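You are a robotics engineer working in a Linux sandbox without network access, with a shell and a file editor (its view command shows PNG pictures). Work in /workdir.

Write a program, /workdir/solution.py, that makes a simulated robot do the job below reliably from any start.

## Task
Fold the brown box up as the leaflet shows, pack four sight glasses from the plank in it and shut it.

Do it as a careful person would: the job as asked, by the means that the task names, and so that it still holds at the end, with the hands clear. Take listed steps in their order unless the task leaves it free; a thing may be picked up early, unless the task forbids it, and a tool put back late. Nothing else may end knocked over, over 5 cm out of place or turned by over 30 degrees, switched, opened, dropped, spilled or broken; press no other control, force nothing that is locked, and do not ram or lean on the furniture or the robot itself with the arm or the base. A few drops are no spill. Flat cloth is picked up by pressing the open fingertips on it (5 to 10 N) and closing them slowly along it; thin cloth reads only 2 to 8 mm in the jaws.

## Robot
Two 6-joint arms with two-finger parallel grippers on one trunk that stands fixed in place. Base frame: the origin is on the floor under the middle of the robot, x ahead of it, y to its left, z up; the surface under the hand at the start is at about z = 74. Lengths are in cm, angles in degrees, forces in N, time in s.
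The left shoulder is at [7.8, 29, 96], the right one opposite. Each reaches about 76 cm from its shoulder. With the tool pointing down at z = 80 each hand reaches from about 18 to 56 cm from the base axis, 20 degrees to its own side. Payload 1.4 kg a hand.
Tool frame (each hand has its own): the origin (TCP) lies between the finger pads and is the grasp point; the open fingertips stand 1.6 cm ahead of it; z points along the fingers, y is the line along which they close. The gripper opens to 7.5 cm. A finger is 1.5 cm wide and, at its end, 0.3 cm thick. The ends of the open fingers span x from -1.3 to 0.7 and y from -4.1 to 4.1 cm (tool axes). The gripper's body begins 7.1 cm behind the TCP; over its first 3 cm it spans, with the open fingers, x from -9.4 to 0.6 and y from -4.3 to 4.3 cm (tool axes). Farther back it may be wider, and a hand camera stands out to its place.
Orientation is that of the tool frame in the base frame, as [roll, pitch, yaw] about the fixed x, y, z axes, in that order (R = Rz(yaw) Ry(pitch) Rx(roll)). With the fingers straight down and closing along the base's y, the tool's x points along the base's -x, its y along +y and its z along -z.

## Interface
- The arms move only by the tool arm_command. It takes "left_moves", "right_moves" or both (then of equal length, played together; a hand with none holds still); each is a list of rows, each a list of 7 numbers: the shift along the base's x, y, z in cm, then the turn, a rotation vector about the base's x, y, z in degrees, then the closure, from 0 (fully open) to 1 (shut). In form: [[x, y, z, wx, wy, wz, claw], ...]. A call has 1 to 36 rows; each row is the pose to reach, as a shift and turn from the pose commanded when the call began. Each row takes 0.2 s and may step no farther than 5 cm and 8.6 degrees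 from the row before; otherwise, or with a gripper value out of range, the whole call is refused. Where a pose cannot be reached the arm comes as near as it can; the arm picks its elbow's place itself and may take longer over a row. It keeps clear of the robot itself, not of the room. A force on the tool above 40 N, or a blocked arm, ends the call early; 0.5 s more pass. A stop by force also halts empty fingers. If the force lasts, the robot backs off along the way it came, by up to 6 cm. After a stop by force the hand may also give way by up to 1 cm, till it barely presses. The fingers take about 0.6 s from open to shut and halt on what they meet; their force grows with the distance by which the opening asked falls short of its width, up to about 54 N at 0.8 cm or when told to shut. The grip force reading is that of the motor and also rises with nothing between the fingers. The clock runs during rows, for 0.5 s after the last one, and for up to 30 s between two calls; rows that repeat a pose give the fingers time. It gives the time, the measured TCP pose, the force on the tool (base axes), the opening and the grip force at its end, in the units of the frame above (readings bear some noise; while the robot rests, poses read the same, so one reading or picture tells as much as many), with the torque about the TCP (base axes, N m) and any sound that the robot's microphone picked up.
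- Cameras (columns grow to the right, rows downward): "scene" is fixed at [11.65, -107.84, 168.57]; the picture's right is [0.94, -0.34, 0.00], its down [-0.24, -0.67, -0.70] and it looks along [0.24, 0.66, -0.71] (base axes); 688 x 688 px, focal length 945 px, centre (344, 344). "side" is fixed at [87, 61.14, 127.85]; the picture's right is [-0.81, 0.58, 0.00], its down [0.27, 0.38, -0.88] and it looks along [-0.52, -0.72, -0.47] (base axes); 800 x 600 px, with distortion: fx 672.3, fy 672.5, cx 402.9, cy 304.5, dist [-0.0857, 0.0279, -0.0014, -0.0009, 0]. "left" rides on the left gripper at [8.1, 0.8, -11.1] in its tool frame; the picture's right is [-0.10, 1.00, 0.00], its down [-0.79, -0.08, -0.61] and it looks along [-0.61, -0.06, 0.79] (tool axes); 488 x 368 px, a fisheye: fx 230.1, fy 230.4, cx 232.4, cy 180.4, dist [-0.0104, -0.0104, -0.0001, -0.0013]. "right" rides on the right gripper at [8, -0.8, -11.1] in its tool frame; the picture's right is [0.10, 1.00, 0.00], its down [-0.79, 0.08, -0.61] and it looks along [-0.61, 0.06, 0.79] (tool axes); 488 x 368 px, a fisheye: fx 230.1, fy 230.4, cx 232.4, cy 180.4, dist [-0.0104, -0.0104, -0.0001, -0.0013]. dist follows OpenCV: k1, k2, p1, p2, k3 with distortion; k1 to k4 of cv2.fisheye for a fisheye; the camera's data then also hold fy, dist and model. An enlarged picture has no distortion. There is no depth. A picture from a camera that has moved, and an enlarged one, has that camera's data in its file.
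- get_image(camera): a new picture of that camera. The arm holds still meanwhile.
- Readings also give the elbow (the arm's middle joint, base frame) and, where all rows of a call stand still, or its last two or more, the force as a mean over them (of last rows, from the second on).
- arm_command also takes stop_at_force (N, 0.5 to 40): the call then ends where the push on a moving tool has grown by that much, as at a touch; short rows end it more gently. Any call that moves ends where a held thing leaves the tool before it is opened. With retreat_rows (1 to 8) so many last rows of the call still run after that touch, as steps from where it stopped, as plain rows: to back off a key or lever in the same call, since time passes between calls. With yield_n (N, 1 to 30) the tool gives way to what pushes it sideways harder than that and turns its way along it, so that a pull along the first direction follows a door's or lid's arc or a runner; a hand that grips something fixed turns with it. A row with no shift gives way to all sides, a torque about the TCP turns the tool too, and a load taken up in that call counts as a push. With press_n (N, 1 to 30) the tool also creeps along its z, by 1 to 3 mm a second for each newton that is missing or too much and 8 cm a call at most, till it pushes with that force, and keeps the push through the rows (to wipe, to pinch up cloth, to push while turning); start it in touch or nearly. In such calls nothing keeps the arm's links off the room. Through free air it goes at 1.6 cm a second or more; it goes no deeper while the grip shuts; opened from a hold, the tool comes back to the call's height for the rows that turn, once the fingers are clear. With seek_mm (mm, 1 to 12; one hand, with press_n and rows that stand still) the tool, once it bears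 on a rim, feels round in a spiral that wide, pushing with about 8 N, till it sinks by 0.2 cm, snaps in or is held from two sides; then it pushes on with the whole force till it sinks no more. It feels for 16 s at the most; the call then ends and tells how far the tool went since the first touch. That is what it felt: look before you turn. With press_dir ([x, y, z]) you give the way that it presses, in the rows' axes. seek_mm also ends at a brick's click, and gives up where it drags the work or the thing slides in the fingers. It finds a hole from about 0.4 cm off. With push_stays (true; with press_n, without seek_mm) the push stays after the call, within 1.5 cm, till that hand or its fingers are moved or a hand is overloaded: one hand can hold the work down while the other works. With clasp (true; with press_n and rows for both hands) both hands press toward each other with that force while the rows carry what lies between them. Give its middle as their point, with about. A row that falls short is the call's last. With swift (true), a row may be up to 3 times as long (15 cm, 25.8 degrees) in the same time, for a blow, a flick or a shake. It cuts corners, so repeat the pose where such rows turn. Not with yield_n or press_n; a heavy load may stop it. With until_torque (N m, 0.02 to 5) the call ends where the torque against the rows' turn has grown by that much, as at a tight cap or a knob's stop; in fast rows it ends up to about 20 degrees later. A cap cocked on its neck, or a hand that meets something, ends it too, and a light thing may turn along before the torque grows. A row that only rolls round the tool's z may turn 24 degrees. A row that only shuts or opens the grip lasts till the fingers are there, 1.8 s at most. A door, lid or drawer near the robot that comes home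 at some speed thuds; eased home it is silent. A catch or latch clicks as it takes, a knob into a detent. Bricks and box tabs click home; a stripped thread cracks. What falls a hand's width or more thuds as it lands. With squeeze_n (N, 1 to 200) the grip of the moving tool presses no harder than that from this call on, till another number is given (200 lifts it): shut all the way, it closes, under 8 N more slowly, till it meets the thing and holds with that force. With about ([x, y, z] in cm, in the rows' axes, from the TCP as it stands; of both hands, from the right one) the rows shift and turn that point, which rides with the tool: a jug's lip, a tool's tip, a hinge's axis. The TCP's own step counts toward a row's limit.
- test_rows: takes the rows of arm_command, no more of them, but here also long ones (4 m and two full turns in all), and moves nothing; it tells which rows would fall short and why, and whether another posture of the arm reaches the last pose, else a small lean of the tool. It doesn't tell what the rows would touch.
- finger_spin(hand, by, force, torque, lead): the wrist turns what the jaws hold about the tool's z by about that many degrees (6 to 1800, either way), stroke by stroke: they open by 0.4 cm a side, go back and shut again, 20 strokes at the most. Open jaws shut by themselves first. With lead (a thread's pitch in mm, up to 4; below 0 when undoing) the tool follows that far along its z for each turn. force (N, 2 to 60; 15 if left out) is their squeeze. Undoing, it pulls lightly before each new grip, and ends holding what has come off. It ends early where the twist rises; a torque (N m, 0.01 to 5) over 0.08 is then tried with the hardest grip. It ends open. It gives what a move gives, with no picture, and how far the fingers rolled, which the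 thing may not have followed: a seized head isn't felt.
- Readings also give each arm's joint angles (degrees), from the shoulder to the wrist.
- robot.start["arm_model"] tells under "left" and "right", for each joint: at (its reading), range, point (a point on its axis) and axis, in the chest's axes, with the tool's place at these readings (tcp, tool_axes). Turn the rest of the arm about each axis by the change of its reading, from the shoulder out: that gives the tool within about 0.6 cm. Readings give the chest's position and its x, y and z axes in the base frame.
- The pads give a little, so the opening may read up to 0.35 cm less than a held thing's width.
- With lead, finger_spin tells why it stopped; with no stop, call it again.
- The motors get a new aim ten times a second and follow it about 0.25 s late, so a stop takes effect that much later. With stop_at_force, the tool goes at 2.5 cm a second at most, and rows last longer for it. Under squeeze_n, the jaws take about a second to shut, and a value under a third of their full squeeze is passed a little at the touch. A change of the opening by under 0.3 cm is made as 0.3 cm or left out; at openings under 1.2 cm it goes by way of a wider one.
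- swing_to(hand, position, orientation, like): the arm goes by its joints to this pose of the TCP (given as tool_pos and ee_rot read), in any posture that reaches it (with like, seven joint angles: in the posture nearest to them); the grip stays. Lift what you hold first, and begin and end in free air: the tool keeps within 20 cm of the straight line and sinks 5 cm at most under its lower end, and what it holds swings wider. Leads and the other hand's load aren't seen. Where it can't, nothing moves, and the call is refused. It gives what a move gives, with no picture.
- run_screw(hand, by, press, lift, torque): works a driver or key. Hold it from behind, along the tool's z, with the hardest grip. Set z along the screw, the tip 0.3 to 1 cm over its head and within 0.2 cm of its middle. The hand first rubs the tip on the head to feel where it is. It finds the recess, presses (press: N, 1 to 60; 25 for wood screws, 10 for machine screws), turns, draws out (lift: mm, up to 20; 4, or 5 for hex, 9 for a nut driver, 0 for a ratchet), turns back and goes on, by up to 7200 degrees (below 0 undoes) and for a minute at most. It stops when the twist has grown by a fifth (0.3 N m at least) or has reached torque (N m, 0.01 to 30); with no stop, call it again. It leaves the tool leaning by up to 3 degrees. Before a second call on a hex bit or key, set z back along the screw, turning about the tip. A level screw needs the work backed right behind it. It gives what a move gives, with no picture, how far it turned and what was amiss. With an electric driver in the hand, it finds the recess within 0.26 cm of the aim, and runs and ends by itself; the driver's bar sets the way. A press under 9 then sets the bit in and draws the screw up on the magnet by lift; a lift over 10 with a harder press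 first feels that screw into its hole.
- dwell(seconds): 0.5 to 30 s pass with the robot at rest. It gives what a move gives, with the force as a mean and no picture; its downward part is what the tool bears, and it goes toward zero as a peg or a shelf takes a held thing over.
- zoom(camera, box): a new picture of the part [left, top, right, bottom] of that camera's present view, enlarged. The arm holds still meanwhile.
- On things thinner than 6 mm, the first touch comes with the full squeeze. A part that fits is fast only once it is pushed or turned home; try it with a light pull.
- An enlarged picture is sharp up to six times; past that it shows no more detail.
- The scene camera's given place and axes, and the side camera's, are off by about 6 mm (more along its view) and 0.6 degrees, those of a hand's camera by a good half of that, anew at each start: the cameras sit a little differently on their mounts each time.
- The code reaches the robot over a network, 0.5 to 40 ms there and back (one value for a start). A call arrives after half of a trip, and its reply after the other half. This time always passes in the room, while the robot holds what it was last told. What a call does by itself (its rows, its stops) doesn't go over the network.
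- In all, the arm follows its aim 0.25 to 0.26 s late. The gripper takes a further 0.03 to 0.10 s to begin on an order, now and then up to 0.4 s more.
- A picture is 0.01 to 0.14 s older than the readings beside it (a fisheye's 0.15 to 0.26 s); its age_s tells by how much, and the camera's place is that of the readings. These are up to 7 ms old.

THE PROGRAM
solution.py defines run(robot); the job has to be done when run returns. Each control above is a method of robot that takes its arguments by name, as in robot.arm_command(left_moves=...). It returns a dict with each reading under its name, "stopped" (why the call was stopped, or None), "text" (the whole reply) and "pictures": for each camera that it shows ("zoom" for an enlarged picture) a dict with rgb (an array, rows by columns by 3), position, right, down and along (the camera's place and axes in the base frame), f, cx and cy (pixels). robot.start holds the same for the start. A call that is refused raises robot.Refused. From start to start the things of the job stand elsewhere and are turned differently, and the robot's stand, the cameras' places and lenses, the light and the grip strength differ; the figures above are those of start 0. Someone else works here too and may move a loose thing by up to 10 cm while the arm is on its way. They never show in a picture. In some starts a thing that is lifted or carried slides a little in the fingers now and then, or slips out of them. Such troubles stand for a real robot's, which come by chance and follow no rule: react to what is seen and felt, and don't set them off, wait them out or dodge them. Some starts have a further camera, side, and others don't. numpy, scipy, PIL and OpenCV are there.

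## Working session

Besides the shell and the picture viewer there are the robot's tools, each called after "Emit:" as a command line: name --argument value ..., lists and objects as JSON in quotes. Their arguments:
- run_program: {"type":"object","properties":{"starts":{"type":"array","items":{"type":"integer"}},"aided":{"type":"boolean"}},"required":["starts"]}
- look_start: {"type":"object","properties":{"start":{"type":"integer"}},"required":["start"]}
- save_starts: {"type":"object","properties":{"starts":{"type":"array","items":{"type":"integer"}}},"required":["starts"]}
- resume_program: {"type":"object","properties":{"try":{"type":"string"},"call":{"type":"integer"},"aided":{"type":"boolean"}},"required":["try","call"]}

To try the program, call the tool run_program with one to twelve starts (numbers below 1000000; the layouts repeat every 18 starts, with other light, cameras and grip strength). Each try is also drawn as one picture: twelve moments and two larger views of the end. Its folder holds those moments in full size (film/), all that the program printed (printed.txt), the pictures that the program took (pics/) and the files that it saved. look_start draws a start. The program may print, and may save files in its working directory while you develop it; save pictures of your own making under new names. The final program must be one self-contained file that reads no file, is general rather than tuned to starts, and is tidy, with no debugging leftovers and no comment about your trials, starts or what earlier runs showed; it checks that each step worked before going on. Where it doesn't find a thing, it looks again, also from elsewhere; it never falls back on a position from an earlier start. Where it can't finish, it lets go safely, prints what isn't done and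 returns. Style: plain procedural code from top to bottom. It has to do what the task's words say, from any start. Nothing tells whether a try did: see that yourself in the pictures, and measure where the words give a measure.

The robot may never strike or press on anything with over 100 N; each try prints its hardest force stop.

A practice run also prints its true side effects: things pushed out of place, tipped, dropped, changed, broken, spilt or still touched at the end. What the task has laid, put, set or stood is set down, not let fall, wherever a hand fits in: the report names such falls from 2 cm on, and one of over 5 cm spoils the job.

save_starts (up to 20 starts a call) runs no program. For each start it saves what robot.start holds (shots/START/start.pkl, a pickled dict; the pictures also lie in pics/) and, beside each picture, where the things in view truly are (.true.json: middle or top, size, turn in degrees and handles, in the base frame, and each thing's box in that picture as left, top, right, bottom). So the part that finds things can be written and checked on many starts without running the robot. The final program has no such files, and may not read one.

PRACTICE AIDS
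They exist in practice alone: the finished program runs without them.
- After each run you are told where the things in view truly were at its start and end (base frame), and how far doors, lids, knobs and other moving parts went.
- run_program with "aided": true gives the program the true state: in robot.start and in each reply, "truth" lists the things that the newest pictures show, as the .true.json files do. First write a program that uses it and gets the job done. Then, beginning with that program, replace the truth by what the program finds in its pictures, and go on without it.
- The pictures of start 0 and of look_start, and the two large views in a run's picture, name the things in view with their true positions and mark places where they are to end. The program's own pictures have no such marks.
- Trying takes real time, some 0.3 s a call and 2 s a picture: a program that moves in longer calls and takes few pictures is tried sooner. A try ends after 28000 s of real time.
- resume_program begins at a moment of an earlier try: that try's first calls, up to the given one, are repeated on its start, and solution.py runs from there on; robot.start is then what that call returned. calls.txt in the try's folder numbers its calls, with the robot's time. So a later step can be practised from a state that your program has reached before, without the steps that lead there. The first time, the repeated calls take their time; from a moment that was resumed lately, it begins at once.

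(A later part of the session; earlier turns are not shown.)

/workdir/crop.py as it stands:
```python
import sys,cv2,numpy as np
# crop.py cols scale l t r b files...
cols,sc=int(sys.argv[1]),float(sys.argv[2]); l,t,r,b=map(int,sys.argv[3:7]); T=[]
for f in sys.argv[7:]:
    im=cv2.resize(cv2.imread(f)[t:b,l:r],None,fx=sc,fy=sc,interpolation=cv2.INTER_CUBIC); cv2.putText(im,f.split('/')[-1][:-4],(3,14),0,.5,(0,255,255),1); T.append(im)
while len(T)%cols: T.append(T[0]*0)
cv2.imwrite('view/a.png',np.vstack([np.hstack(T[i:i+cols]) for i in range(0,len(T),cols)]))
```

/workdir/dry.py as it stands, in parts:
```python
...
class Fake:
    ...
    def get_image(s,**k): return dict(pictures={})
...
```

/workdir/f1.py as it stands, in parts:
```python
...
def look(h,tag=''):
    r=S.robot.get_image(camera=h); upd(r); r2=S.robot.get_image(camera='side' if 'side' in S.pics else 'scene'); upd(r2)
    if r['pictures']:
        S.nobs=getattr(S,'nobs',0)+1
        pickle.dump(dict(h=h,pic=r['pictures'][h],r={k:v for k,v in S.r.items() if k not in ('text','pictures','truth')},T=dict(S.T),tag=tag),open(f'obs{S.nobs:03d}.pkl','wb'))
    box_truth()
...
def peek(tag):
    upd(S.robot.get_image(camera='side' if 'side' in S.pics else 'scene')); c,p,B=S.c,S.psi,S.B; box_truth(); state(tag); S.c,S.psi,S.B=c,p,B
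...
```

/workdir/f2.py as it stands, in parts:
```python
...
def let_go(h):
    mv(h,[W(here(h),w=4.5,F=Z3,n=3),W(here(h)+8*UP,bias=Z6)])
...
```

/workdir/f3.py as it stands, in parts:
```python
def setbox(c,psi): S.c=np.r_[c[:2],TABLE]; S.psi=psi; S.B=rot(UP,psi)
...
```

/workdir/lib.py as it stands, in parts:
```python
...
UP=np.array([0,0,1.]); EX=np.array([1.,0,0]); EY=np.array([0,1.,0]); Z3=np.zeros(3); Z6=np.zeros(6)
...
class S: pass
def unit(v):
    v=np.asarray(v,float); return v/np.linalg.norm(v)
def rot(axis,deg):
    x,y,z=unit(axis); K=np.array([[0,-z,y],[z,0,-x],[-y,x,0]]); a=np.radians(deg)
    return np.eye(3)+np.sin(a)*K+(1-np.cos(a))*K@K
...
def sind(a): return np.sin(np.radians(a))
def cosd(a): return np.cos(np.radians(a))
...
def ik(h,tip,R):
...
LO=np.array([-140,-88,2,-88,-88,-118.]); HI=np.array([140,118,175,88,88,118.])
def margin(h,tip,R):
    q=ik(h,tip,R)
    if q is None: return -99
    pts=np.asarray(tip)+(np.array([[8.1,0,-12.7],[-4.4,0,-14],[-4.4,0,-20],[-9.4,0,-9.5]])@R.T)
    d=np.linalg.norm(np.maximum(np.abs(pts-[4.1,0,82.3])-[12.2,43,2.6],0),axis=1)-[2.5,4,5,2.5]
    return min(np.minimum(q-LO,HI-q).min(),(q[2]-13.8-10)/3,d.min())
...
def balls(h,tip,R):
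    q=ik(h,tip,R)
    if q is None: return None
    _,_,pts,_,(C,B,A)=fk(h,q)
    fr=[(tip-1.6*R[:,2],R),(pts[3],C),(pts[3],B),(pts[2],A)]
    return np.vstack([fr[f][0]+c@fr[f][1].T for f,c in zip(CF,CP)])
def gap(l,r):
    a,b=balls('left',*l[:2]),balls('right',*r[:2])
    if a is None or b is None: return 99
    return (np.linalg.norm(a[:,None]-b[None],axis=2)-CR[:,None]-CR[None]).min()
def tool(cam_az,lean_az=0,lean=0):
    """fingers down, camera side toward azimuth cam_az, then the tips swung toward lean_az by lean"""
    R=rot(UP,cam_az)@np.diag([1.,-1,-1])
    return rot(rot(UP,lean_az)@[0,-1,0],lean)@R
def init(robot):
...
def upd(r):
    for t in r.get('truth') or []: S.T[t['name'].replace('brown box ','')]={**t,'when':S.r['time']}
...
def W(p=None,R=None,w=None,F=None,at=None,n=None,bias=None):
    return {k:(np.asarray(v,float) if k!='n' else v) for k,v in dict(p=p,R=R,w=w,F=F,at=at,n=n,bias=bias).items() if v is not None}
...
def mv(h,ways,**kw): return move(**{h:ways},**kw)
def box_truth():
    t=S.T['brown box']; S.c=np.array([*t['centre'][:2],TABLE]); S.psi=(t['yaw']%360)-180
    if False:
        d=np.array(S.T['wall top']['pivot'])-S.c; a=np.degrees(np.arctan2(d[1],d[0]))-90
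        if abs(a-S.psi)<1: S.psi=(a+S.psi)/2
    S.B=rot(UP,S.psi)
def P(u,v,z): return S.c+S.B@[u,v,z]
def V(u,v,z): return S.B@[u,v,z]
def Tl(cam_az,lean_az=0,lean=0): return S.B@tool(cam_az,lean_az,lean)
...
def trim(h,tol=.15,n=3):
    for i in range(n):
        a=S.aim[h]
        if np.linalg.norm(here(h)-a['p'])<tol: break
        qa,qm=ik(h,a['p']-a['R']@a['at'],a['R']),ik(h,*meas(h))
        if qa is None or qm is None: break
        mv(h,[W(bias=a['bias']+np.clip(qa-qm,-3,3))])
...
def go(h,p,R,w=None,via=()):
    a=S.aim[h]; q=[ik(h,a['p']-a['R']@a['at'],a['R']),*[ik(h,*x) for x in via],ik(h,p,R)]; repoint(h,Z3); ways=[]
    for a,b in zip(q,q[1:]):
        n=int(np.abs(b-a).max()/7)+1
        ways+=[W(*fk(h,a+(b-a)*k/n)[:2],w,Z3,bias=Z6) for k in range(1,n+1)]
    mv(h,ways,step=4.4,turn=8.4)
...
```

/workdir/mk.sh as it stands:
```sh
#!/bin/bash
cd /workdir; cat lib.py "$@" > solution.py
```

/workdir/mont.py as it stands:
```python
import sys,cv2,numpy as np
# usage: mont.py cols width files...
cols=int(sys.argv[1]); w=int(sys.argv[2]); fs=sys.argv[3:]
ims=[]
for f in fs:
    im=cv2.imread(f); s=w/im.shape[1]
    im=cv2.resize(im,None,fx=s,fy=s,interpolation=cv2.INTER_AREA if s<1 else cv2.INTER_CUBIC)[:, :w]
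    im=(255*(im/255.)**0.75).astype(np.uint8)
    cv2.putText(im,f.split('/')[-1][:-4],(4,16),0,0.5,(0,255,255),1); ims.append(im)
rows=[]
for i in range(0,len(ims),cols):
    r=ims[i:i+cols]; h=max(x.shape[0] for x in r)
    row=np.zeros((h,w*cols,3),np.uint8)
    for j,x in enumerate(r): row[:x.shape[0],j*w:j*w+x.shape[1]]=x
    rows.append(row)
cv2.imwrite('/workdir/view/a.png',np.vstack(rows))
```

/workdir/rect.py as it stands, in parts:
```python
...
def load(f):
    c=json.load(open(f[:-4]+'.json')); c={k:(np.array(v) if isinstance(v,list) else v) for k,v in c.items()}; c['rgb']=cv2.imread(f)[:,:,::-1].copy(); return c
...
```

Emit:
resume_program --try "062_start15" --call 528 --aided true

```text
start 15: the program crashed; ended at 578 s after 49 calls; force stops 2, the hardest at 57 N; side effects: sg box front is still touched; sg box inner is still touched; sg box right dust is still touched; picture: runs/064_start15/film.png
truly, at the start (base frame, cm): brown box middle [43.7, -16.9, 74.1], turned -174.0 degrees; sight glass middle [48.5, 8.7, 75.8], turned 80.0 degrees; brown box inside top [43.7, -17.1, 74.3], turned -174.0 degrees; sight glass middle [32.5, 8.7, 75.8], turned 0.0 degrees; sight glass middle [56.5, 8.7, 75.8], turned 120.0 degrees; sight glass middle [40.5, 8.7, 75.8], turned 40.0 degrees; plank middle [44.5, 8.7, 74.4], turned -90.0 degrees; brown box right side middle [33.4, -18.0, 74.1], turned to 0.0 degrees (shut 90.0, open 0.0); brown box right front ear middle [32.3, -7.0, 74.1], turned to -0.0 degrees (shut 90.0, open 0.0); brown box inner wall middle [42.1, -1.3, 74.1], turned to 0.0 degrees (shut 90.0, open 0.0); brown box wall top middle [42.3, -3.7, 74.1], turned to -0.0 degrees (shut 90.0, open 0.0); brown box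 front wall middle [42.6, -6.2, 74.1], turned to -0.0 degrees (shut 90.0, open 0.0); brown box right back ear middle [34.5, -28.7, 74.1], turned to 0.0 degrees (shut 90.0, open 0.0); brown box back wall middle [44.8, -27.7, 74.1], turned to -0.0 degrees (shut 90.0, open 0.0); brown box left front ear middle [52.8, -4.9, 74.1], turned to -0.0 degrees (shut 90.0, open 0.0); duster middle [64.8, 21.9, 76.0], its own corners [[53.0, 22.4, 74.1], [65.1, 27.8, 74.1], [76.0, 13.9, 76.5], [72.8, 23.3, 75.8]], 21% lying open
truly, at the end (base frame, cm): brown box middle [41.6, -11.4, 77.0], turned 126.0 degrees; sight glass middle [48.5, 8.7, 75.8], turned 80.0 degrees; brown box inside top [41.5, -11.5, 77.2], turned 126.0 degrees; sight glass middle [32.5, 8.7, 75.8], turned 0.0 degrees; sight glass middle [56.5, 8.7, 75.8], turned 120.0 degrees; sight glass middle [40.5, 8.7, 75.8], turned 40.0 degrees; brown box inner wall middle [48.4, -6.5, 76.5], turned to 99.3 degrees (shut 90.0, open 0.0); brown box front wall middle [48.8, -6.2, 76.2], turned to 89.5 degrees (shut 90.0, open 0.0); brown box wall top middle [49.1, -6.0, 78.4], turned to 81.3 degrees (shut 90.0, open 0.0); brown box right front ear middle [45.4, -1.9, 76.4], turned to 89.5 degrees (shut 90.0, open 0.0); brown box left lid wing middle [30.0, -31.2, 79.6], turned to 1.4 degrees (shut 90.0, open 0.0); brown box right side middle [37.4, -4.3, 79.0], turned to 88.8 degrees (shut 90.0, open 0.0); brown box left side middle [46.9, -17.6, 79.0], turned to 90.9 degrees (shut 90.0, open 0.0); plank middle [44.5, 8.7, 74.4], turned -90.0 degrees; brown box lid flap middle [16.8, -29.2, 79.2], turned to 0.0 degrees (shut 90.0, open 0.0); brown box lid middle [24.8, -23.5, 79.6], turned to -3.9 degrees (shut 90.0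, open 0.0)
truly, parts that move: brown box right side turns from 90 (shut) to 0 (open) degrees: 0 at the start, 0 to 88.9 on the way, 88.8 at the end; brown box right front ear turns from 90 (shut) to 0 (open) degrees: -0 at the start, -0 to 90 on the way, 89.5 at the end; brown box inner wall turns from 90 (shut) to 0 (open) degrees: 0 at the start, 0 to 99.3 on the way, 99.3 at the end; brown box wall top turns from 90 (shut) to 0 (open) degrees: -0 at the start, -0 to 84 on the way, 81.3 at the end; brown box front wall turns from 90 (shut) to 0 (open) degrees: -0 at the start, -0 to 90.5 on the way, 89.5 at the end; brown box right back ear turns from 90 (shut) to 0 (open) degrees: 0 at the start, 0 to 88.1 on the way, 85.6 at the end; brown box back wall turns from 90 (shut) to 0 (open) degrees: -0 at the start, -0.2 to 74 on the way, 8.8 at the end; brown box left front ear turns from 90 (shut) to 0 (open) degrees: -0 at the start, -0 to 90 on the way, 89.6 at the end
== start t524 box 37.1 -17.8 0 NS89 FS89 NbE86 FbE80
hold r 8.16 -0.15 1.59 |e -0.1 -0.1 -0.0 |r -1 0 0 |F -2 -1 0 | 0.22 52.9
pitched r 8.21 -9.68 9.04 |e -0.0 -0.3 0.1 |r -0 2 -1 |F -2 -3 11 | 0.22 52.3
== pitched t538 box 36.5 -21.6 -18 NfE90 IW96 fW89 WT82 FfE90 FS89 NbE88 FbE88 bW74 tilt 74
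== back t542 box 39.7 -13.6 -16 NfE90 IW96 fW89 WT82 FfE90 NS89 FS91 NbE86 FbE79 bW7 tilt 1
== lid t547 box 39.7 -13.6 -16 FS91 NbE86 FbE80 bW9 L-2
hold l -1.01 8.25 1.57 |e -0.0 -0.0 -0.0 |r 0 0 -0 |F -0 -1 2 | 0.86 46.0
== tipped t562 box 41.7 -11.2 -54 NfE90 IW99 fW90 WT81 FfE90 NS89 FS91 NbE86 FbE80 tilt 18
(array([ 33.21, -17.87,  83.9 ]), array([-0.4 , -0.3 ,  0.87]), array([0.69, 0.52, 0.5 ])) (array([ 36.1, -26. ,  74.8]), array([-0.79, -0.59,  0.15]), array([0.12, 0.09, 0.99]))
UNREACH right 3 5 -0.4 run:418 wing2:402
STOP 4 (right limit wing r 18.72 -29.77 4.63 |e -0.4 0.0 -0.7 |r -1 0 1 |F -0 1 0 | 0.0 1.3
UNREACH right 24 25 -52.0 run:418 wing2:404
STOP 5 (right limit == rolled t576 box 41.6 -11.4 -54 NfE90 IW99 fW90 WT81 FfE90 NS89 FS91 tilt 19
 r 15.77 -27.15 2.95 |e 0.0 0.0 0.0 |r 0 0 0 |F 4 -2 3 | 0.0 0.1
UNREACH right 12 18 -21.6 run:418 wing2:405
   note {'right hand out of reach, approached as far as the arm can': 'row 11 (row 11: joint 6 at its end (1 is at the shoulder); short by 0.1 cm and 4'}
Traceback (most recent call last):
  File "solution.py", line 418, in run
    wing2(1,fr if 'Fake' in str(robot) else f2)
    ~~~~~^^^^^^^^^^^^^^^^^^^^^^^^^^^^^^^^^^^^^^
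  File "solution.py", line 405, in wing2
    mv(h,[flappose(s,f,fr) for f in (100,85,68)]); mv(h,[W(w=2.5,n=3),flappose(s,68,fr,back=8)]); peek('let')
    ~~^^^^^^^^^^^^^^^^^^^^^^^^^^^^^^^^^^^^^^^^^^^
  File "solution.py", line 144, in mv
    def mv(h,ways,**kw): return move(**{h:ways},**kw)
                                ~~~~^^^^^^^^^^^^^^^^^
  File "solution.py", line 134, in move
    if any('reach' in k for k in extra): raise RuntimeError('reach')
                                         ^^^^^^^^^^^^^^^^^^^^^^^^^^^
RuntimeError: reach
```

View /workdir/runs/064_start15/film.png

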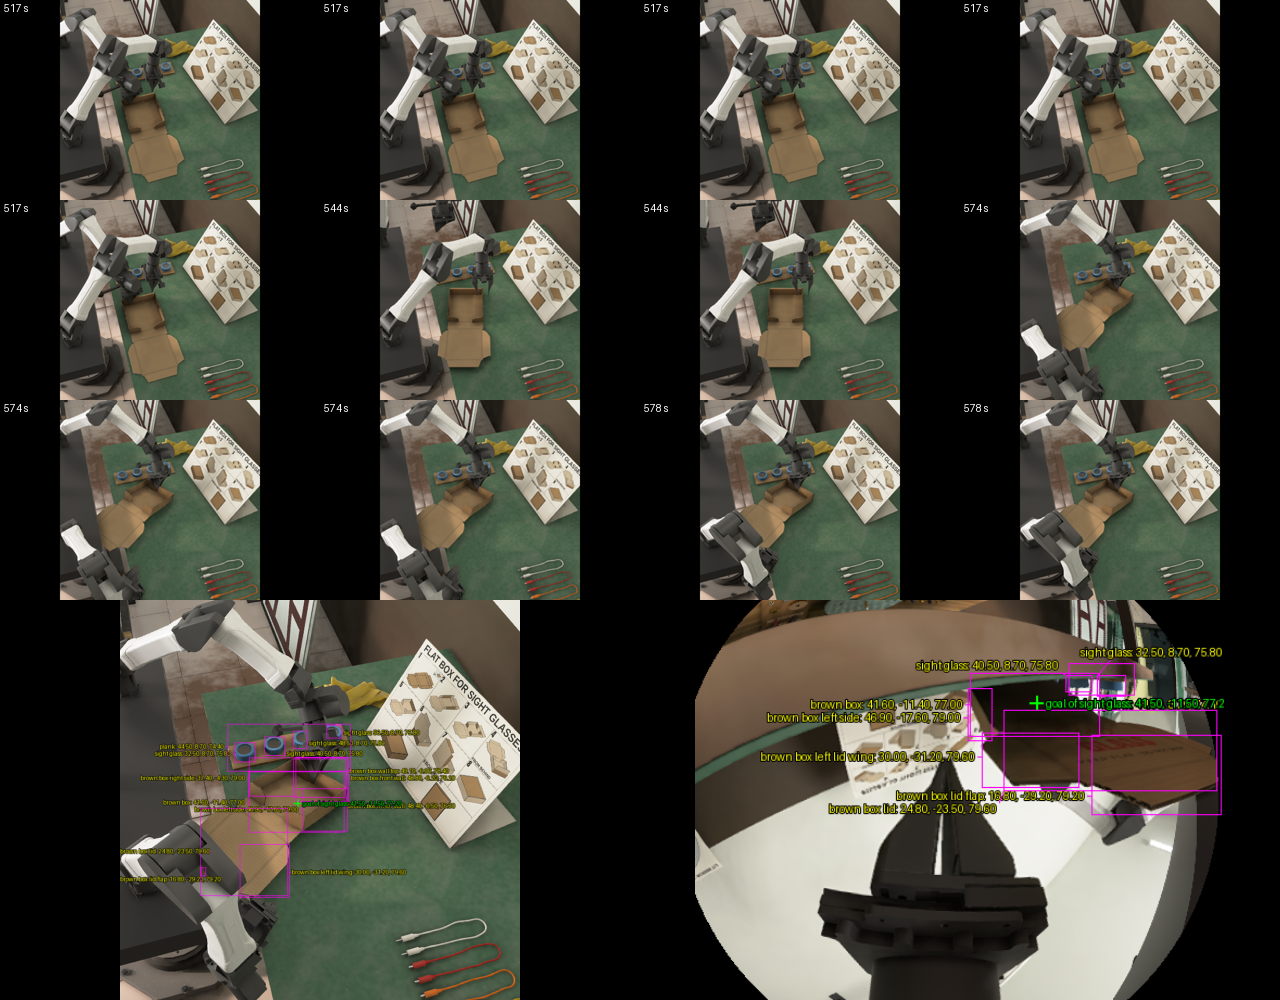

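```bash
cd /workdir; ls runs/064_start15/pics | head -40; grep -h "==" runs/055_start15/printed.txt runs/056_start15/printed.txt runs/057_start15/printed.txt runs/058_start15/printed.txt | cut -c1-140
```

```text
584_side.json
584_side.png
585_scene.json
585_scene.png
586_side.json
586_side.png
591_right.json
591_right.png
592_side.json
592_side.png
602_side.json
602_side.png
604_side.json
604_side.png
609_right.json
609_right.png
610_side.json
610_side.png
624_right.json
624_right.png
625_side.json
625_side.png
634_side.json
634_side.png
== 10 t495 box 37.0 -17.8 -1 FS88 FbE80 WT72 IW108 fW90 FfE90 NfE90 NS88 NbE86
== 20 t496 box 37.0 -17.8 -1 FS88 FbE80 WT72 IW108 fW91 FfE90 NfE90 NS88 NbE86
== 10 t508 box 37.0 -17.7 -1 FS88 FbE80 WT70 IW108 fW90 FfE90 NfE90 NS88 NbE86
== 20 t509 box 37.0 -17.8 -1 FS88 FbE80 WT70 IW108 fW90 FfE90 NfE90 NS88 NbE86
== pressed t510 box 37.0 -17.8 -1 FS88 FbE80 WT70 IW108 fW90 FfE90 NfE90 NS88 NbE86
== placed t522 box 37.8 -11.5 0 FS88 FbE80 WT68 IW112 fW90 FfE90 NfE90 NS88 NbE86
== pitched t529 box 37.7 -10.1 0 FS88 FbE80 WT67 IW113 fW90 FfE90 NfE90 NS88 NbE86 tilt 11
== 40 t533 box 38.1 -10.9 0 FS88 FbE80 WT67 IW113 fW90 FfE90 NfE90 NS88 NbE86 L16 Lt2
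== up t536 box 38.0 -10.5 0 FS88 FbE80 WT68 IW112 fW90 FfE90 NfE90 NS88 NbE86 L27 Lt-17 tilt 1
== raised t542 box 41.4 -11.1 -34 FS88 FbE80 WT67 IW113 fW90 FfE90 NfE90 NS88 NbE86 L27 Lt-3 tilt 1
== rolled t558 box 40.7 -9.8 -40 FS88 FbE80 WT68 IW112 fW90 FfE90 NfE90 NS88 NbE86 L8 FLw6 Lt-3
== let t562 box 40.8 -10.2 -37 FS88 FbE80 WT68 IW112 fW90 FfE90 NfE90 NS88 NbE86 L8 Lt-3
== pitched t529 box 37.6 -10.1 0 IW109 fW90 WT71 NfE90 FfE90 NS88 FS88 tilt 11
== 40 t533 box 38.1 -10.7 0 IW109 fW90 WT72 NfE90 FfE90 NS88 FS88 L32 Lt2 tilt 1
== up t537 box 37.9 -10.6 0 IW109 fW90 WT72 NfE90 FfE90 NS88 FS88 L90 tilt 1
== raised t542 box 40.4 -9.5 -34 IW109 fW90 WT71 NfE90 FfE90 NS88 FS88 L90 NbE86 tilt 17
== raised t543 box 40.4 -9.5 -34 NbE86 tilt 17
== raised t543 box 40.4 -9.5 -34 NbE86 tilt 17
== rolled t558 box 40.2 -9.7 -35 FLw116 L36 tilt 18
== let t562 box 40.4 -9.8 -35 FLw58 L37 tilt 18
== raised t562 box 40.4 -9.8 -35 FLw58 L37 tilt 18
== rolled t582 box 40.5 -9.7 -35 L32 NLw120 tilt 18
== let t586 box 40.4 -9.6 -35 NLw60 tilt 18
== wings t594 box 38.6 -11.8 -12 NbE86 FbE80 bW7
```

```bash
cd /workdir; python3 crop.py 2 1.5 150 150 600 480 runs/064_start15/pics/602_side.png runs/064_start15/pics/610_side.png runs/064_start15/pics/625_side.png runs/064_start15/pics/634_side.png; grep -n -i "bW\|back wall" runs/055_start15/printed.txt | head
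```

```text
(no output)
```

View /workdir/view/a.png

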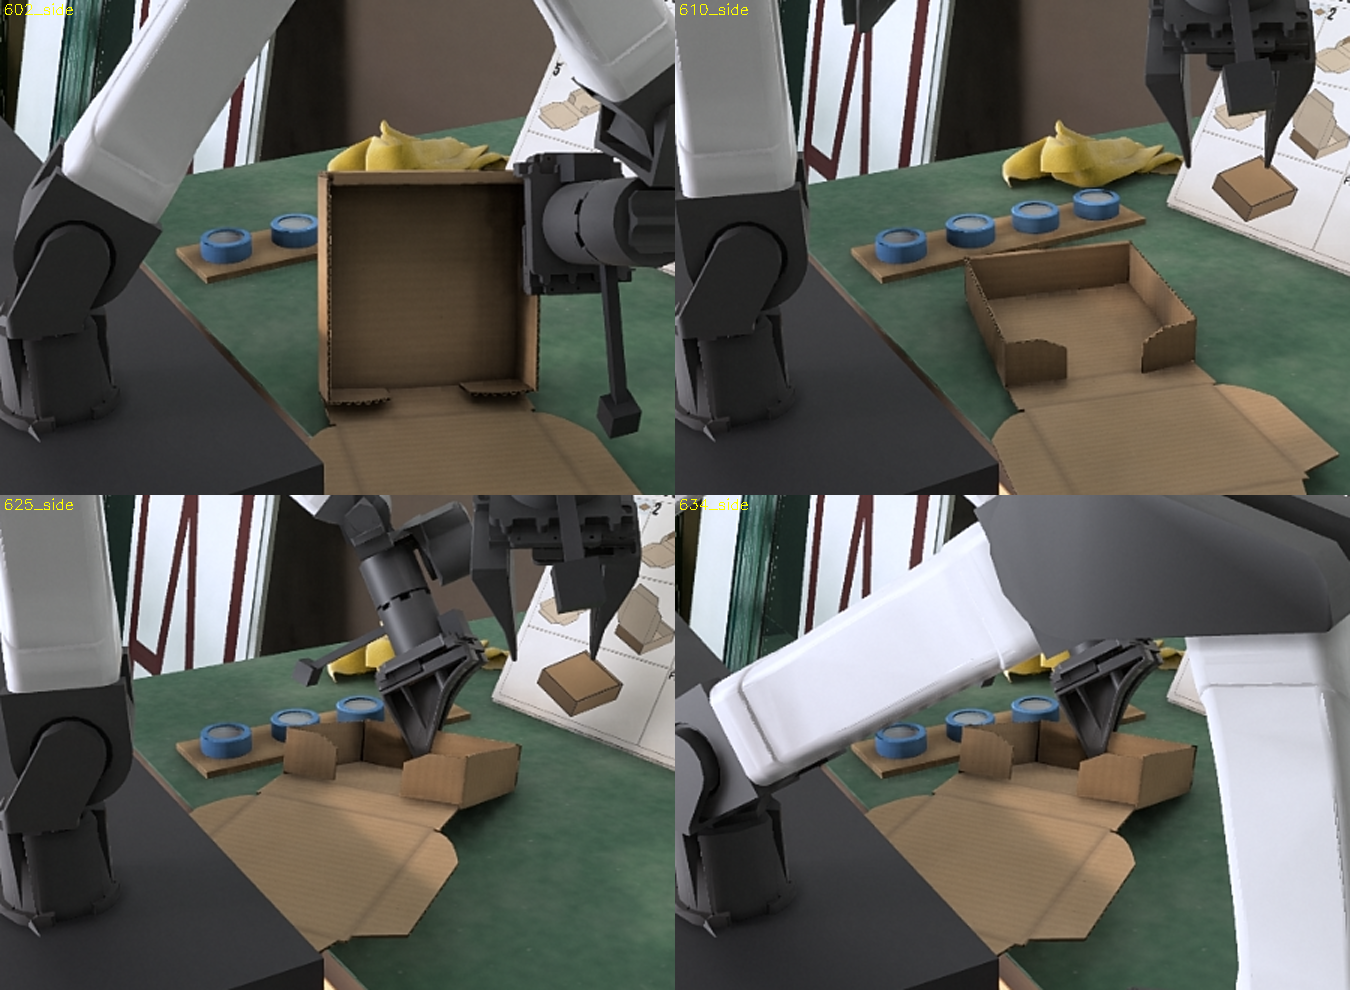

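```bash
cd /workdir
cat > s2.py <<'E'
import itertools,sys
exec(open('lib.py').read()); exec(open('f3.py').read())
def frame(pitch,beta):
    Q=rot(V(1,0,0),-pitch); piv=P(0,8.8,0); d=Q@V(0,-cosd(beta),sind(beta))
    o=piv+Q@(P(0,-8.68,.15)-piv)+4.37*d
    return o,d,np.cross(d,V(1,0,0)),Q,piv
def wp(s,f,lean,back,fr,r=2.2):
    o,d,n=fr[:3]; e=s*cosd(f)*V(1,0,0)+sind(f)*n
    z=-(d*cosd(lean)+e*sind(lean)); x=-(e*cosd(lean)-d*sind(lean))
    return o+V(s*7.78,0,0)+12.3*d+r*e-back*z,np.c_[x,np.cross(z,x),z]
for c in ((40,-11),(34,-11),(42,-18),(35,-20),(45,-12)):
  for s in (1,-1):
    res=[]
    for psi,pitch,lean in itertools.product(range(-70,31,10),(25,35,45,55,65),(0,15,30)):
        setbox(c,psi); fr=frame(pitch,-3); Q,piv=fr[3:]
        ps=[wp(s,f,lean,b,fr,r) for f,b,r in ((0,6,2.2),(0,0,2.2),(60,0,2.2),(125,0,2.2),(70,6,2.2),(-30,6,1),(-30,0,0),(0,0,-2))]
        m=min(margin('right',*p) for p in ps)
        if m<-5: continue
        best=None
        for name,p,R in [('f%d'%l,P(-3,8.3,1.6),Tl(180,0,l)) for l in (0,20,35)]+[('n%d'%l,P(-8.25,5,1.4),Tl(90,270,l)) for l in (-15,0,15,32)]:
            L=(piv+Q@(p-piv),Q@R); ml=min(margin('left',*L),min(gap(L,x) for x in ps))
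            if best is None or ml>best[0]: best=(round(ml,1),name)
        res.append((round(min(m,best[0]),1),round(m,1),best,psi,pitch,lean))
    res.sort(reverse=True); print(c,s,[(float(r[0]),r[2][1],*r[3:]) for r in res[:5]])
E
time python3 s2.py
```

```text
(40, -11) 1 [(17.1, 'n-15', -40, 45, 0), (16.2, 'f35', -50, 55, 0), (15.6, 'f35', -50, 45, 0), (13.7, 'f35', -40, 55, 0), (11.4, 'n15', -30, 45, 0)]
(40, -11) -1 [(13.1, 'f35', -50, 45, 0), (11.6, 'f35', -50, 55, 0), (8.7, 'f35', -60, 45, 0), (8.7, 'f35', -60, 45, 15), (8.6, 'f35', -50, 45, 15)]
(34, -11) 1 [(10.9, 'f35', -50, 55, 0), (10.1, 'f35', -60, 55, 0), (9.7, 'f20', -40, 55, 0), (9.6, 'n0', -40, 45, 0), (6.6, 'f20', -50, 45, 0)]
(34, -11) -1 [(10.9, 'f35', -60, 55, 0), (9.8, 'f35', -50, 55, 0), (9.5, 'f20', -40, 55, 0), (9.4, 'f35', -70, 45, 0), (6.4, 'f35', -50, 65, 0)]
(42, -18) 1 [(11.6, 'f35', -50, 45, 0), (9.6, 'f35', -50, 55, 0), (9.2, 'f35', -40, 45, 0), (8.5, 'f35', -50, 35, 0), (4.2, 'f35', -40, 55, 0)]
(42, -18) -1 [(3.7, 'f35', -50, 55, 15), (-0.2, 'f35', -60, 35, 30), (-2.9, 'f35', -60, 25, 30), (-3.1, 'f35', -60, 35, 15), (-99.0, 'f0', -70, 55, 0)]
(35, -20) 1 [(3.4, 'f35', -60, 55, 0), (2.6, 'f35', -50, 55, 0), (1.1, 'f35', -60, 65, 0), (0.2, 'f35', -60, 45, 0), (-0.6, 'f35', -50, 45, 0)]
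(35, -20) -1 [(3.8, 'f35', -60, 65, 0), (0.6, 'f35', -50, 65, 0), (-99.0, 'f0', -70, 65, 0), (-99.0, 'f0', -70, 55, 0)]
(45, -12) 1 [(18.6, 'f35', -40, 45, 0), (12.8, 'f35', -40, 35, 0), (12.7, 'f35', -50, 35, 15), (12.2, 'f35', -40, 55, 0), (10.2, 'f35', -30, 45, 0)]
(45, -12) -1 [(9.6, 'f35', -50, 45, 15), (7.8, 'f35', -50, 45, 30), (5.6, 'f35', -50, 55, 15), (-0.9, 'f35', -50, 45, 0), (-1.2, 'f35', -50, 55, 0)]
real	0m10.097s
user	0m10.095s
sys	0m0.096s
```

```bash
cd /workdir; cat > s2.py <<'E'
import itertools,sys
exec(open('lib.py').read())
from scipy.optimize import differential_evolution
def setf(X,psi,pitch,roll=0):
    B=rot(UP,psi)@rot(EX,-pitch)@rot(EY,roll); c=np.array(X)-B@[0,8.8,0]; return c,B
def wp(c,B,s,f,back,r):
    U,d,n=B[:,0],-B[:,1],B[:,2]; e=s*cosd(f)*U+sind(f)*n
    return c+s*7.78*U+(13.05+12.3+back)*d+r*e-.8*n,np.c_[-e,np.cross(d,e),-d]
PTS=np.array([[u,v,z] for u in (-11,-4,4,11) for v in (-28,-21,-14) for z in (0,)]+[[u,v,z] for u in (-8.4,0,8.4) for v in (-8.7,0,8.8) for z in (0,4.4)])
def clear(c,B,p):
    b=balls('right',*p)
    if b is None: return -99
    X=c+PTS@B.T; return (np.linalg.norm(b[54:,None]-X[None],axis=2)-CR[54:,None]).min()
def mg(h,p,R):
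    q=ik(h,p,R)
    if q is None: return -50-np.linalg.norm(p-[6,30 if h=='left' else -30,96])/10
    return min(np.minimum(q-LO,HI-q).min(),(q[2]-23.8)/1.5,3*margin(h,p,R))
def score(x,ss,verbose=False):
    c,B=setf(x[:3],x[3],x[4]); L=(c+B@[x[6],8.3,1.6],B@tool(180,0,x[5])); out=[mg('left',*L)]
    for s in ss:
        for f,b,r in ((0,7,2.6),(0,0,2.6),(60,0,2.6),(115,0,2.6),(60,8,2.6),(-30,8,1),(-30,0,0),(0,0,-2)):
            p=wp(c,B,s,f,b,r); out.append(min(mg('right',*p),4*gap(L,p),5*clear(c,B,p)))
    if verbose: print(np.round(out))
    return -min(out)
if __name__=='__main__':
  for ss in ((1,-1),(1,),(-1,)):
    r=differential_evolution(score,[(28,46),(-12,12),(79,95),(-80,10),(15,80),(10,35),(-3,3)],args=(ss,),popsize=8,maxiter=25,seed=1,polish=False,tol=1e-3)
    print(ss,r.x,-r.fun); score(r.x,ss,True)
E
time python3 s2.py
```

```text
(1, -1) [ 43.22  10.22  79.53 -42.61  39.41  26.51  -1.49] 27.953868549033828
[42. 33. 41. 51. 47. 31. 28. 29. 36. 33. 41. 50. 47. 31. 28. 28. 36.]
(1,) [ 45.67  11.88  79.27 -35.79  36.45  32.45   1.61] 36.89758602286008
[44. 40. 46. 52. 47. 37. 38. 38. 40.]
(-1,) [ 45.05  11.74  79.28 -47.87  39.59  31.48  -0.2 ] 33.34937253241216
[39. 37. 47. 52. 52. 34. 33. 33. 42.]
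real	1m7.203s
user	1m7.087s
sys	0m0.136s
```

```bash
cd /workdir; cat > s3.py <<'E'
from s2 import *
def show(x):
    c,B=setf(x[:3],x[3],x[4]); L=(c+B@[x[6],8.3,1.6],B@tool(180,0,x[5])); print('L',ik('left',*L).round())
    for s in (1,-1):
        for f,b,r in ((0,7,2.6),(0,0,2.6),(60,0,2.6),(115,0,2.6),(-30,8,1),(0,0,-2)):
            p=wp(c,B,s,f,b,r); Wp=p[0]-18.23*p[1][:,2]-4.4*p[1][:,0]; print(s,f,b,p[0].round(),ik('right',*p).round(),'rad',np.hypot(*(Wp[:2]-[6,-30])).round(),round(gap(L,p)),round(clear(c,B,p)))
show([43,10,79.5,-43,39,26,0]); show([44,4,83,-42,38,26,0])
E
python3 s3.py
```

```text
L [-11.  44.  89.  41. -45. -20.]
1 0 7 [ 28. -21. 105.] [-15. -32. 126.  56.  43. -41.] rad 17.0 39 19
1 0 0 [ 32. -17. 100.] [ -1. -27. 136.  32.  35. -55.] rad 20.0 33 12
1 60 0 [ 32. -15. 102.] [ 14. -27. 126.  35.  25.  -8.] rad 20.0 31 13
1 115 0 [ 30. -13. 102.] [ 32. -34. 129.  34.  12.  35.] rad 18.0 31 13
1 -30 8 [ 26. -20. 105.] [-19. -39. 132.  61.  45. -65.] rad 13.0 40 20
1 0 0 [ 29. -14. 100.] [ 10. -37. 141.  32.  28. -65.] rad 17.0 32 12
-1 0 7 [ 13.  -7. 105.] [109. -31. 126.  56. -44.  40.] rad 17.0 30 19
-1 0 0 [ 17.  -3. 100.] [ 95. -27. 135.  32. -36.  55.] rad 20.0 24 12
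-1 60 0 [ 19.  -3. 102.] [ 81. -27. 126.  35. -26.   7.] rad 21.0 22 13
-1 115 0 [ 21.  -4. 102.] [ 63. -34. 129.  35. -13. -35.] rad 18.0 26 13
-1 -30 8 [ 14.  -9. 105.] [114. -38. 131.  61. -46.  64.] rad 14.0 32 20
-1 0 0 [ 20.  -6. 100.] [ 85. -36. 140.  32. -29.  64.] rad 17.0 26 12
L [-19.  43.  82.  40. -43.  -9.]
1 0 7 [ 30. -27. 108.] [-32. -17. 110.  76.  51. -15.] rad 21.0 39 17
1 0 0 [ 33. -23. 103.] [-18. -19. 122.  49.  46. -36.] rad 22.0 33 13
1 60 0 [ 33. -21. 105.] [ -5. -23. 115.  50.  39.   9.] rad 21.0 31 13
1 115 0 [ 32. -20. 105.] [  9. -35. 122.  48.  30.  51.] rad 16.0 31 13
1 -30 8 [ 28. -27. 108.] [-39. -21. 115.  82.  52. -35.] rad 18.0 40 18
1 0 0 [ 30. -20. 103.] [-12. -30. 129.  48.  43. -43.] rad 18.0 32 12
-1 0 7 [ 14. -14. 108.] [118. -43. 122.  77. -48.  31.] rad 10.0 34 18
-1 0 0 [ 18.  -9. 103.] [ 94. -45. 136.  47. -35.  57.] rad 13.0 29 12
-1 60 0 [ 20.  -9. 105.] [ 73. -41. 126.  46. -19.  14.] rad 14.0 26 13
-1 115 0 [ 22. -11. 105.] [ 45. -44. 126.  46.   2. -23.] rad 13.0 30 13
-1 -30 8 [ 15. -15. 108.] [130. -47. 126.  91. -51.  43.] rad 7.0 36 18
-1 0 0 [ 21. -12. 103.] [ 76. -54. 139.  46. -22.  72.] rad 10.0 31 12
```

```bash
cd /workdir; python3 - <<'E'
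import json,glob,numpy as np
for n in range(18):
    T={}
    for f in glob.glob(f'shots/{n}/pics/*.true.json'):
        for t in json.load(open(f))['things']: T.setdefault(t['name'],t)
    b=T['brown box']; p=T.get('plank',{}); d=T.get('duster',{})
    print(n,b['centre'][:2],round(b['yaw']%360-180),'plank',p.get('centre',[0,0])[:2],p.get('yaw'),'duster',d.get('centre'),d.get('top_z'),[k for k in T if not k.startswith(('brown','sight','plank','duster'))],sorted(f.split('_')[-1][:-4] for f in glob.glob(f'shots/{n}/pics/*.png')))
E
python3 mont.py 6 260 $(for i in $(seq 0 17); do ls shots/$i/pics/*scene.png; done)
```

```text
0 [38.5, -18.0] -17 plank [34.0, 17.6] 0.0 duster None None [] ['left', 'right', 'scene', 'side']
1 [41.3, -15.8] 20 plank [43.3, 10.5] -92.0 duster None None [] ['left', 'right', 'scene', 'side']
2 [44.3, -15.9] 9 plank [0, 0] None duster None None [] ['left', 'right', 'scene', 'side']
3 [39.5, -18.9] -9 plank [38.7, 9.7] -92.0 duster [59.8, 21.9, 76.0] 80.7 [] ['left', 'right', 'scene', 'side']
4 [43.4, -29.4] 19 plank [0, 0] None duster None None [] ['left', 'right', 'scene', 'side']
5 [34.1, -11.3] -32 plank [34.9, 15.9] -90.0 duster None None [] ['left', 'right', 'scene', 'side']
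6 [45.3, -13.4] 32 plank [43.6, 14.9] -94.0 duster None None [] ['left', 'right', 'scene', 'side']
7 [33.7, -23.3] -30 plank [33.6, 6.4] -94.0 duster [54.8, 16.9, 76.0] 80.7 [] ['left', 'right', 'scene', 'side']
8 [37.8, -13.1] -13 plank [45.0, 15.5] -94.0 duster None None [] ['left', 'right', 'scene', 'side']
9 [41.7, -21.9] -32 plank [40.8, 3.7] -92.0 duster [59.8, 16.9, 76.0] 80.7 [] ['left', 'right', 'scene', 'side']
10 [43.9, -19.7] 9 plank [42.7, 5.1] -89.0 duster None None [] ['left', 'right', 'scene', 'side']
11 [35.3, -22.6] 7 plank [0, 0] None duster None None [] ['left', 'right', 'scene', 'side']
12 [43.7, -22.2] -18 plank [45.4, 3.7] -89.0 duster None None [] ['left', 'right', 'scene', 'side']
13 [46.6, -21.6] -19 plank [48.7, 4.0] -95.0 duster None None [] ['left', 'right', 'scene', 'side']
14 [40.3, -11.6] -5 plank [33.5, 14.4] -89.0 duster [54.8, 26.9, 76.0] 80.7 [] ['left', 'right', 'scene', 'side']
15 [43.7, -16.9] 6 plank [44.5, 8.7] -90.0 duster [64.8, 21.9, 76.0] 80.7 [] ['left', 'right', 'scene', 'side']
16 [45.3, -26.8] 13 plank [42.7, -0.2] -88.0 duster None None [] ['left', 'right', 'scene', 'side']
17 [52.5, -17.3] -2 plank [48.5, 9.5] -89.0 duster None None [] ['left', 'right', 'scene', 'side']
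```

View /workdir/view/a.png

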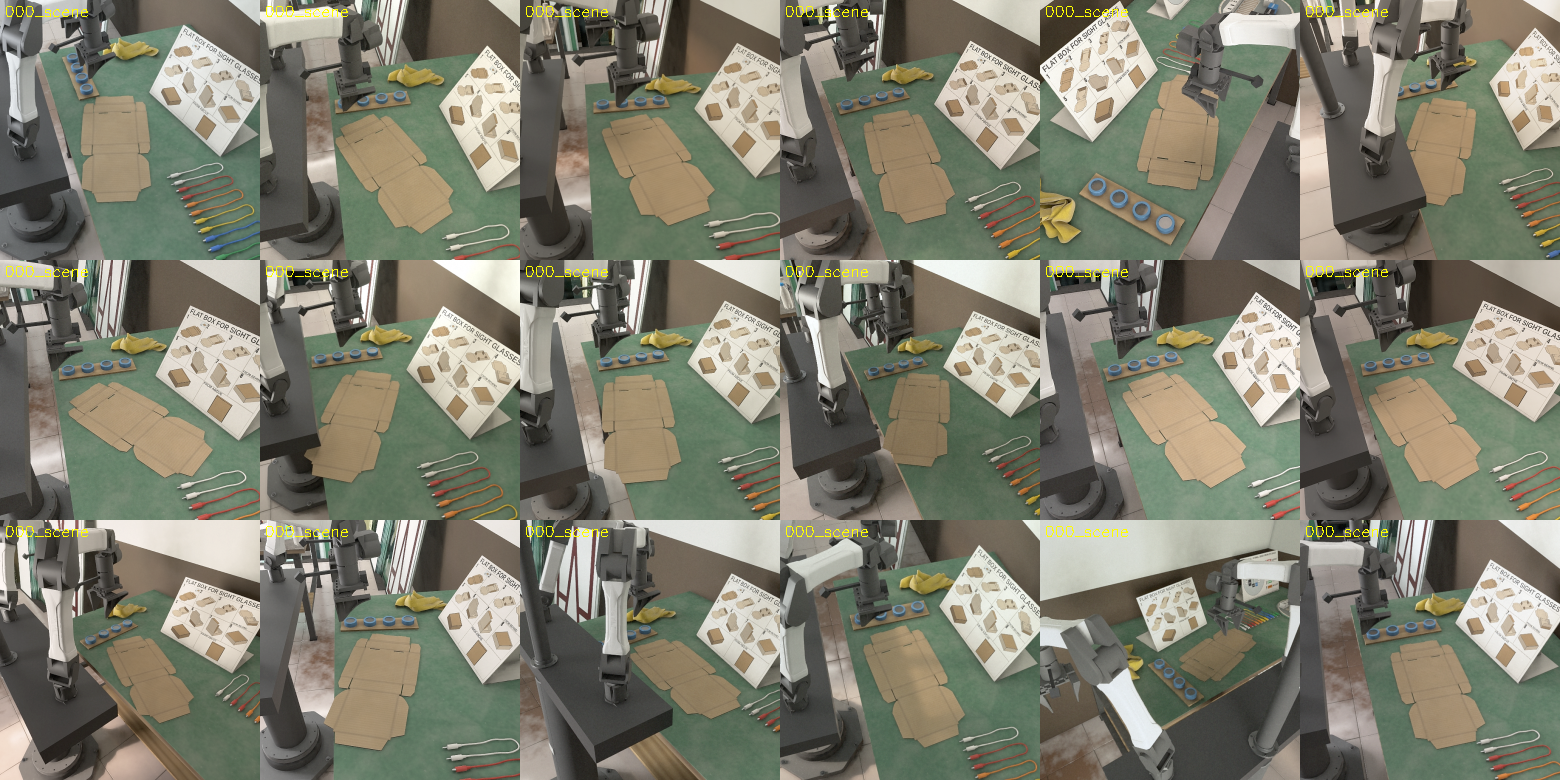

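```bash
cd /workdir; cat > s3.py <<'E'
from s2 import *
import sys
def rad(p):
    Wp=p[0]-18.23*p[1][:,2]-4.4*p[1][:,0]; return np.hypot(*(Wp[:2]-[6,-30]))
def tp(c,B,f,back,lam,sg):
    U,d,n=B[:,0],-B[:,1],B[:,2]; e=d*cosd(f)+n*sind(f); z=-e*cosd(lam)+U*sind(lam); x=sg*(U*cosd(lam)+e*sind(lam))
    return c+29.35*d+1.2*e-back*z-1.2*n,np.c_[x,np.cross(z,x),z]
def poses(x,job):
    c,B=setf(x[:3],x[3],x[4]); L=(c+B@[0,8.3,1.6],B@tool(180,0,25))
    if job in (1,-1): ps=[wp(c,B,job,f,b,r) for f,b,r in ((0,7,2.6),(0,0,2.6),(60,0,2.6),(115,0,2.6),(60,8,2.6),(-30,8,1),(-30,0,0),(0,0,-2))]
    else: ps=[tp(c,B,f,b,x[5],np.sign(job)) for f,b in ((0,5),(0,0),(40,0),(80,0),(112,0),(60,5))]
    return c,B,L,ps
def sc(x,job):
    c,B,L,ps=poses(x,job)
    return -min([mg('left',*L),3*((c+B@[0,-33,-2])[2]-80)+20]+[min(mg('right',*p),4*gap(L,p),5*clear(c,B,p),1.4*rad(p)) for p in ps])
for job in map(int,sys.argv[1:]):
    r=differential_evolution(sc,[(30,45),(-14,8),(82,95),(-80,20),(0,70),(-45,45)],args=(job,),popsize=8,maxiter=25,seed=1,polish=False,tol=1e-3)
    c,B,L,ps=poses(r.x,job); print(job,r.x,-r.fun,ik('left',*L).round())
    for p in ps: print('  ',p[0].round(),ik('right',*p).round(),round(rad(p)),round(gap(L,p)),round(clear(c,B,p)))
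E
(python3 s3.py 1 2 > /tmp/a.txt &  python3 s3.py -1 -2 > /tmp/b.txt; wait); cat /tmp/a.txt /tmp/b.txt
```

```text
1 [ 44.97   8.    82.07 -35.73  29.47  35.37] 22.230561926905906 [-16.  37.  91.  34. -34.  -7.]
   [ 32. -27. 102.] [-32.  -7. 121.  60.  60.  -7.] 24 39 17
   [ 36. -23.  98.] [-18.  -8. 132.  29.  56. -33.] 25 33 13
   [ 35. -21. 100.] [ -9. -19. 129.  31.  51.  14.] 23 31 13
   [ 33. -19. 100.] [  1. -34. 138.  29.  44.  58.] 18 31 13
   [ 31. -27. 104.] [-26. -18. 117.  65.  59.  40.] 21 39 17
   [ 30. -27. 102.] [-38.  -9. 127.  66.  60. -26.] 22 40 17
   [ 34. -21.  98.] [-18. -15. 141.  26.  56. -62.] 22 32 12
   [ 32. -20.  98.] [-15. -20. 141.  27.  54. -38.] 21 32 12
2 [ 43.29   7.75  84.96 -39.7   10.42  43.96] 1.6818504317944871 [-26.  26.  96.  35. -15.  -9.]
   [ 14. -23.  92.] [138.  29. 148.  81. -47. -75.] 15 37 13
   [ 18. -22.  91.] [120.  27. 155.  71. -64. -67.] 12 34 10
   [ 19. -22.  92.] [105.  -9. 153.  65. -51.   5.] 14 32 9
   [ 19. -21.  92.] [ 87.  -1. 138.  72. -34.  44.] 19 25 8
   [ 20. -21.  92.] [ 78.  17. 126.  85. -26.  64.] 24 19 6
   [ 15. -20.  95.] [106.  -6. 136.  82. -36.  16.] 18 29 12
-1 [ 44.85   7.77  82.03 -50.85  35.9   23.48] 20.63786692921029 [-15.  50.  69.  58. -43. -27.]
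   [ 12.  -6. 106.] [114. -21. 119.  62. -51.  25.] 20 28 19
   [ 16.  -2. 101.] [100. -19. 129.  36. -45.  44.] 22 22 13
   [ 18.  -2. 103.] [ 87. -23. 122.  38. -37.  -3.] 22 21 13
   [ 20.  -4. 103.] [ 72. -34. 128.  37. -26. -46.] 18 25 13
   [ 13.  -6. 108.] [102. -26. 111.  63. -46. -19.] 18 28 20
   [ 12.  -8. 106.] [119. -26. 125.  67. -53.  47.] 17 30 20
   [ 18.  -4. 101.] [ 98. -28. 138.  34. -44.  76.] 19 25 12
   [ 19.  -6. 101.] [ 93. -30. 136.  35. -41.  52.] 19 24 12
-2 [43.57  4.34 82.69 12.25 40.97 44.95] 31.786587815116675 [-24.  20. 128. -13. -13.  51.]
   [ 47. -29. 110.] [-20.  12.  81.  54.  56.  -7.] 36 38 19
   [ 50. -25. 108.] [-14.  14.  85.  41.  52. -16.] 38 36 16
   [ 50. -25. 108.] [ 1.  8. 80. 48. 14.  2.] 35 36 14
   [ 50. -24. 108.] [ 20.   5.  89.  39. -27.  17.] 35 28 13
   [ 50. -24. 107.] [ 31.   6. 105.  13. -55.  41.] 36 21 12
   [ 46. -24. 111.] [12.  1. 80. 54. -8.  8.] 31 34 17
```

```bash
cd /workdir; cat > f4.py <<'E'
def swung(h,a,piv,Q,**k): return W(piv+Q@(a['p']-piv),Q@a['R'],**k)
def fly(*stops):
    """left hand takes the tray through (front edge, psi, pitch) stops"""
    a=S.aim['left']; p=S.B.T@(a['p']-S.c); R=S.B.T@a['R']; ways=[]
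    x0=np.r_[P(0,8.8,0),S.psi,getattr(S,'pitch',0)]
    for x1 in stops:
        for t in np.linspace(0,1,4)[1:]:
            x=x0+t*(np.array(x1)-x0); S.B=rot(UP,x[3])@rot(EX,-x[4]); S.c=x[:3]-S.B@[0,8.8,0]; ways.append(W(P(*p),S.B@R))
        x0=np.array(x1,float)
    S.psi,S.pitch=x0[3:]; mv('left',ways,step=2.5,turn=6); trim('left')
def lid_truth(h='right'):
    c=(S.c,S.psi,S.B); look(h,'lid'); S.c,S.psi,S.B=c
    d=V(0,-1,-.07); U=V(1,0,0); guess=(P(0,-13.05,-.1),unit(d),np.cross(unit(d),U),U)
    if 'Fake' in str(S.robot): return guess
    for cam in ('scene','left'): upd(S.robot.get_image(camera=cam))
    t=S.T.get('lid',{})
    if t.get('when')!=S.r['time']: print('lid not seen'); return guess
    o=np.array(t['pivot']); U=-unit(t['axis']); d=np.array(t['centre'])-o; d=unit(d-(d@U)*U); print('lid',S.B.T@(o-guess[0]),S.B.T@d,S.B.T@U)
    return o,d,np.cross(d,U),U
def flappose(s,f,fr,r=2.6,back=0,shift=Z3,**k):
    o,d,n,U=fr; e=s*cosd(f)*U+sind(f)*n
    return W(o+s*7.78*U+(12.3+back)*d+r*e+shift,np.c_[-e,np.cross(d,e),-d],**k)
def staple(s,th,fr,back=0,more=0):
    o,d,n,U=fr; U=s*U; rho=np.interp(th,[100,150],[30,0]); y=sind(rho)*U+cosd(rho)*n
    B=2.4*(cosd(th)*U+sind(th)*n)+.15*(sind(th)*U-cosd(th)*n); w=(B@n+.15)/cosd(rho)
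    return flappose(s,-rho,fr,.7,back,B-y*w/2,w=w+more)
def wing2(s,fr,top=115):
    h='right'; a=flappose(s,0,fr,back=9); go(h,a['p'],a['R'],6.); trim(h); mv(h,[flappose(s,0,fr)],step=1.5); trim(h)
    mv(h,[W(w=0,n=4),W(n=2)],squeeze_n=25); show('wing',h)
    mv(h,[flappose(s,f,fr) for f in np.linspace(0,top,9)[1:]],turn=6); peek('rolled'); show('',h)
    mv(h,[flappose(s,f,fr) for f in (100,80,62)]); mv(h,[W(w=2.5,n=3),flappose(s,62,fr,back=8)]); peek('let')
    mv(h,[flappose(s,20,fr,1,8),staple(s,60,fr,8,3.5)]); trim(h); lid_truth(); mv(h,[staple(s,60,fr,0,3.5)],step=1.5); trim(h); peek('astride')
    for ths in ((60,75,90),(105,120),(135,150)):
        mv(h,[{**staple(s,t,fr),'n':2} for t in ths],squeeze_n=20); peek(ths[-1]); show('',h)
    mv(h,[{**staple(s,170,fr),'w':0,'n':3},W(n=4)],squeeze_n=40); peek('flat'); show('',h)
    mv(h,[{**staple(s,140,fr,0,1.5),'n':2},{**staple(s,90,fr,0,2.5),'n':3},staple(s,90,fr,9,2.5)]); peek('free')
def tuckpose(f,fr,back=0,lam=35,**k):
    o,d,n,U=fr; e=d*cosd(f)+n*sind(f); z=-e*cosd(lam)+U*sind(lam); x=-(U*cosd(lam)+e*sind(lam))
    return W(o+16.3*d+1.5*e-back*z,np.c_[x,np.cross(z,x),z],**k)
def tuck2(fr,top=112):
    h='right'; a=tuckpose(0,fr,6); go(h,a['p'],a['R'],6.); trim(h); mv(h,[tuckpose(0,fr)],step=1.5); trim(h)
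    mv(h,[W(w=0,n=4),W(n=2)],squeeze_n=25); show('tuck',h)
    mv(h,[tuckpose(f,fr) for f in np.linspace(0,top,9)[1:]],turn=6); peek('rolled'); show('',h)
    mv(h,[tuckpose(f,fr) for f in (95,78,60)]); mv(h,[W(w=2.5,n=3),tuckpose(60,fr,6)]); peek('let')
E
cat > e1.py <<'E'
def run(robot):
    init(robot); upd(robot.get_image(camera='side')); box_truth(); S.aim['left']['w']=0.
    S.quiet=('right front ear','left front ear','inner wall','front wall','left side','right side','left back ear','right back ear')
    mv('right',[W(P(9,0,9)),W(P(9,-14,12),w=4.)]); go('right',np.array([20,-58,97.]),tool(150)); let_go('left')
    h='left'; R=Tl(180,0,25)
    go(h,P(0,8.3,9),R,4.); trim(h); mv(h,[W(P(0,8.3,1.6))]); trim(h); mv(h,[W(w=0,n=4),W(n=2)],squeeze_n=200); show('hold',h)
    x=P(0,8.8,0); fly([*x[:2],82,S.psi,30],[44,8,82,-43,37])
    fr=(P(0,-13.05,0),V(0,-1,0),V(0,0,1),V(1,0,0)); a=flappose(1,-30,fr,0,12,4*fr[2]); go('right',a['p'],a['R'],7.5)
    fr=lid_truth(); wing2(1,fr)
E
./mk.sh f1.py f2.py f3.py f4.py e1.py;  python3 dry.py 900
```

```text
900
```

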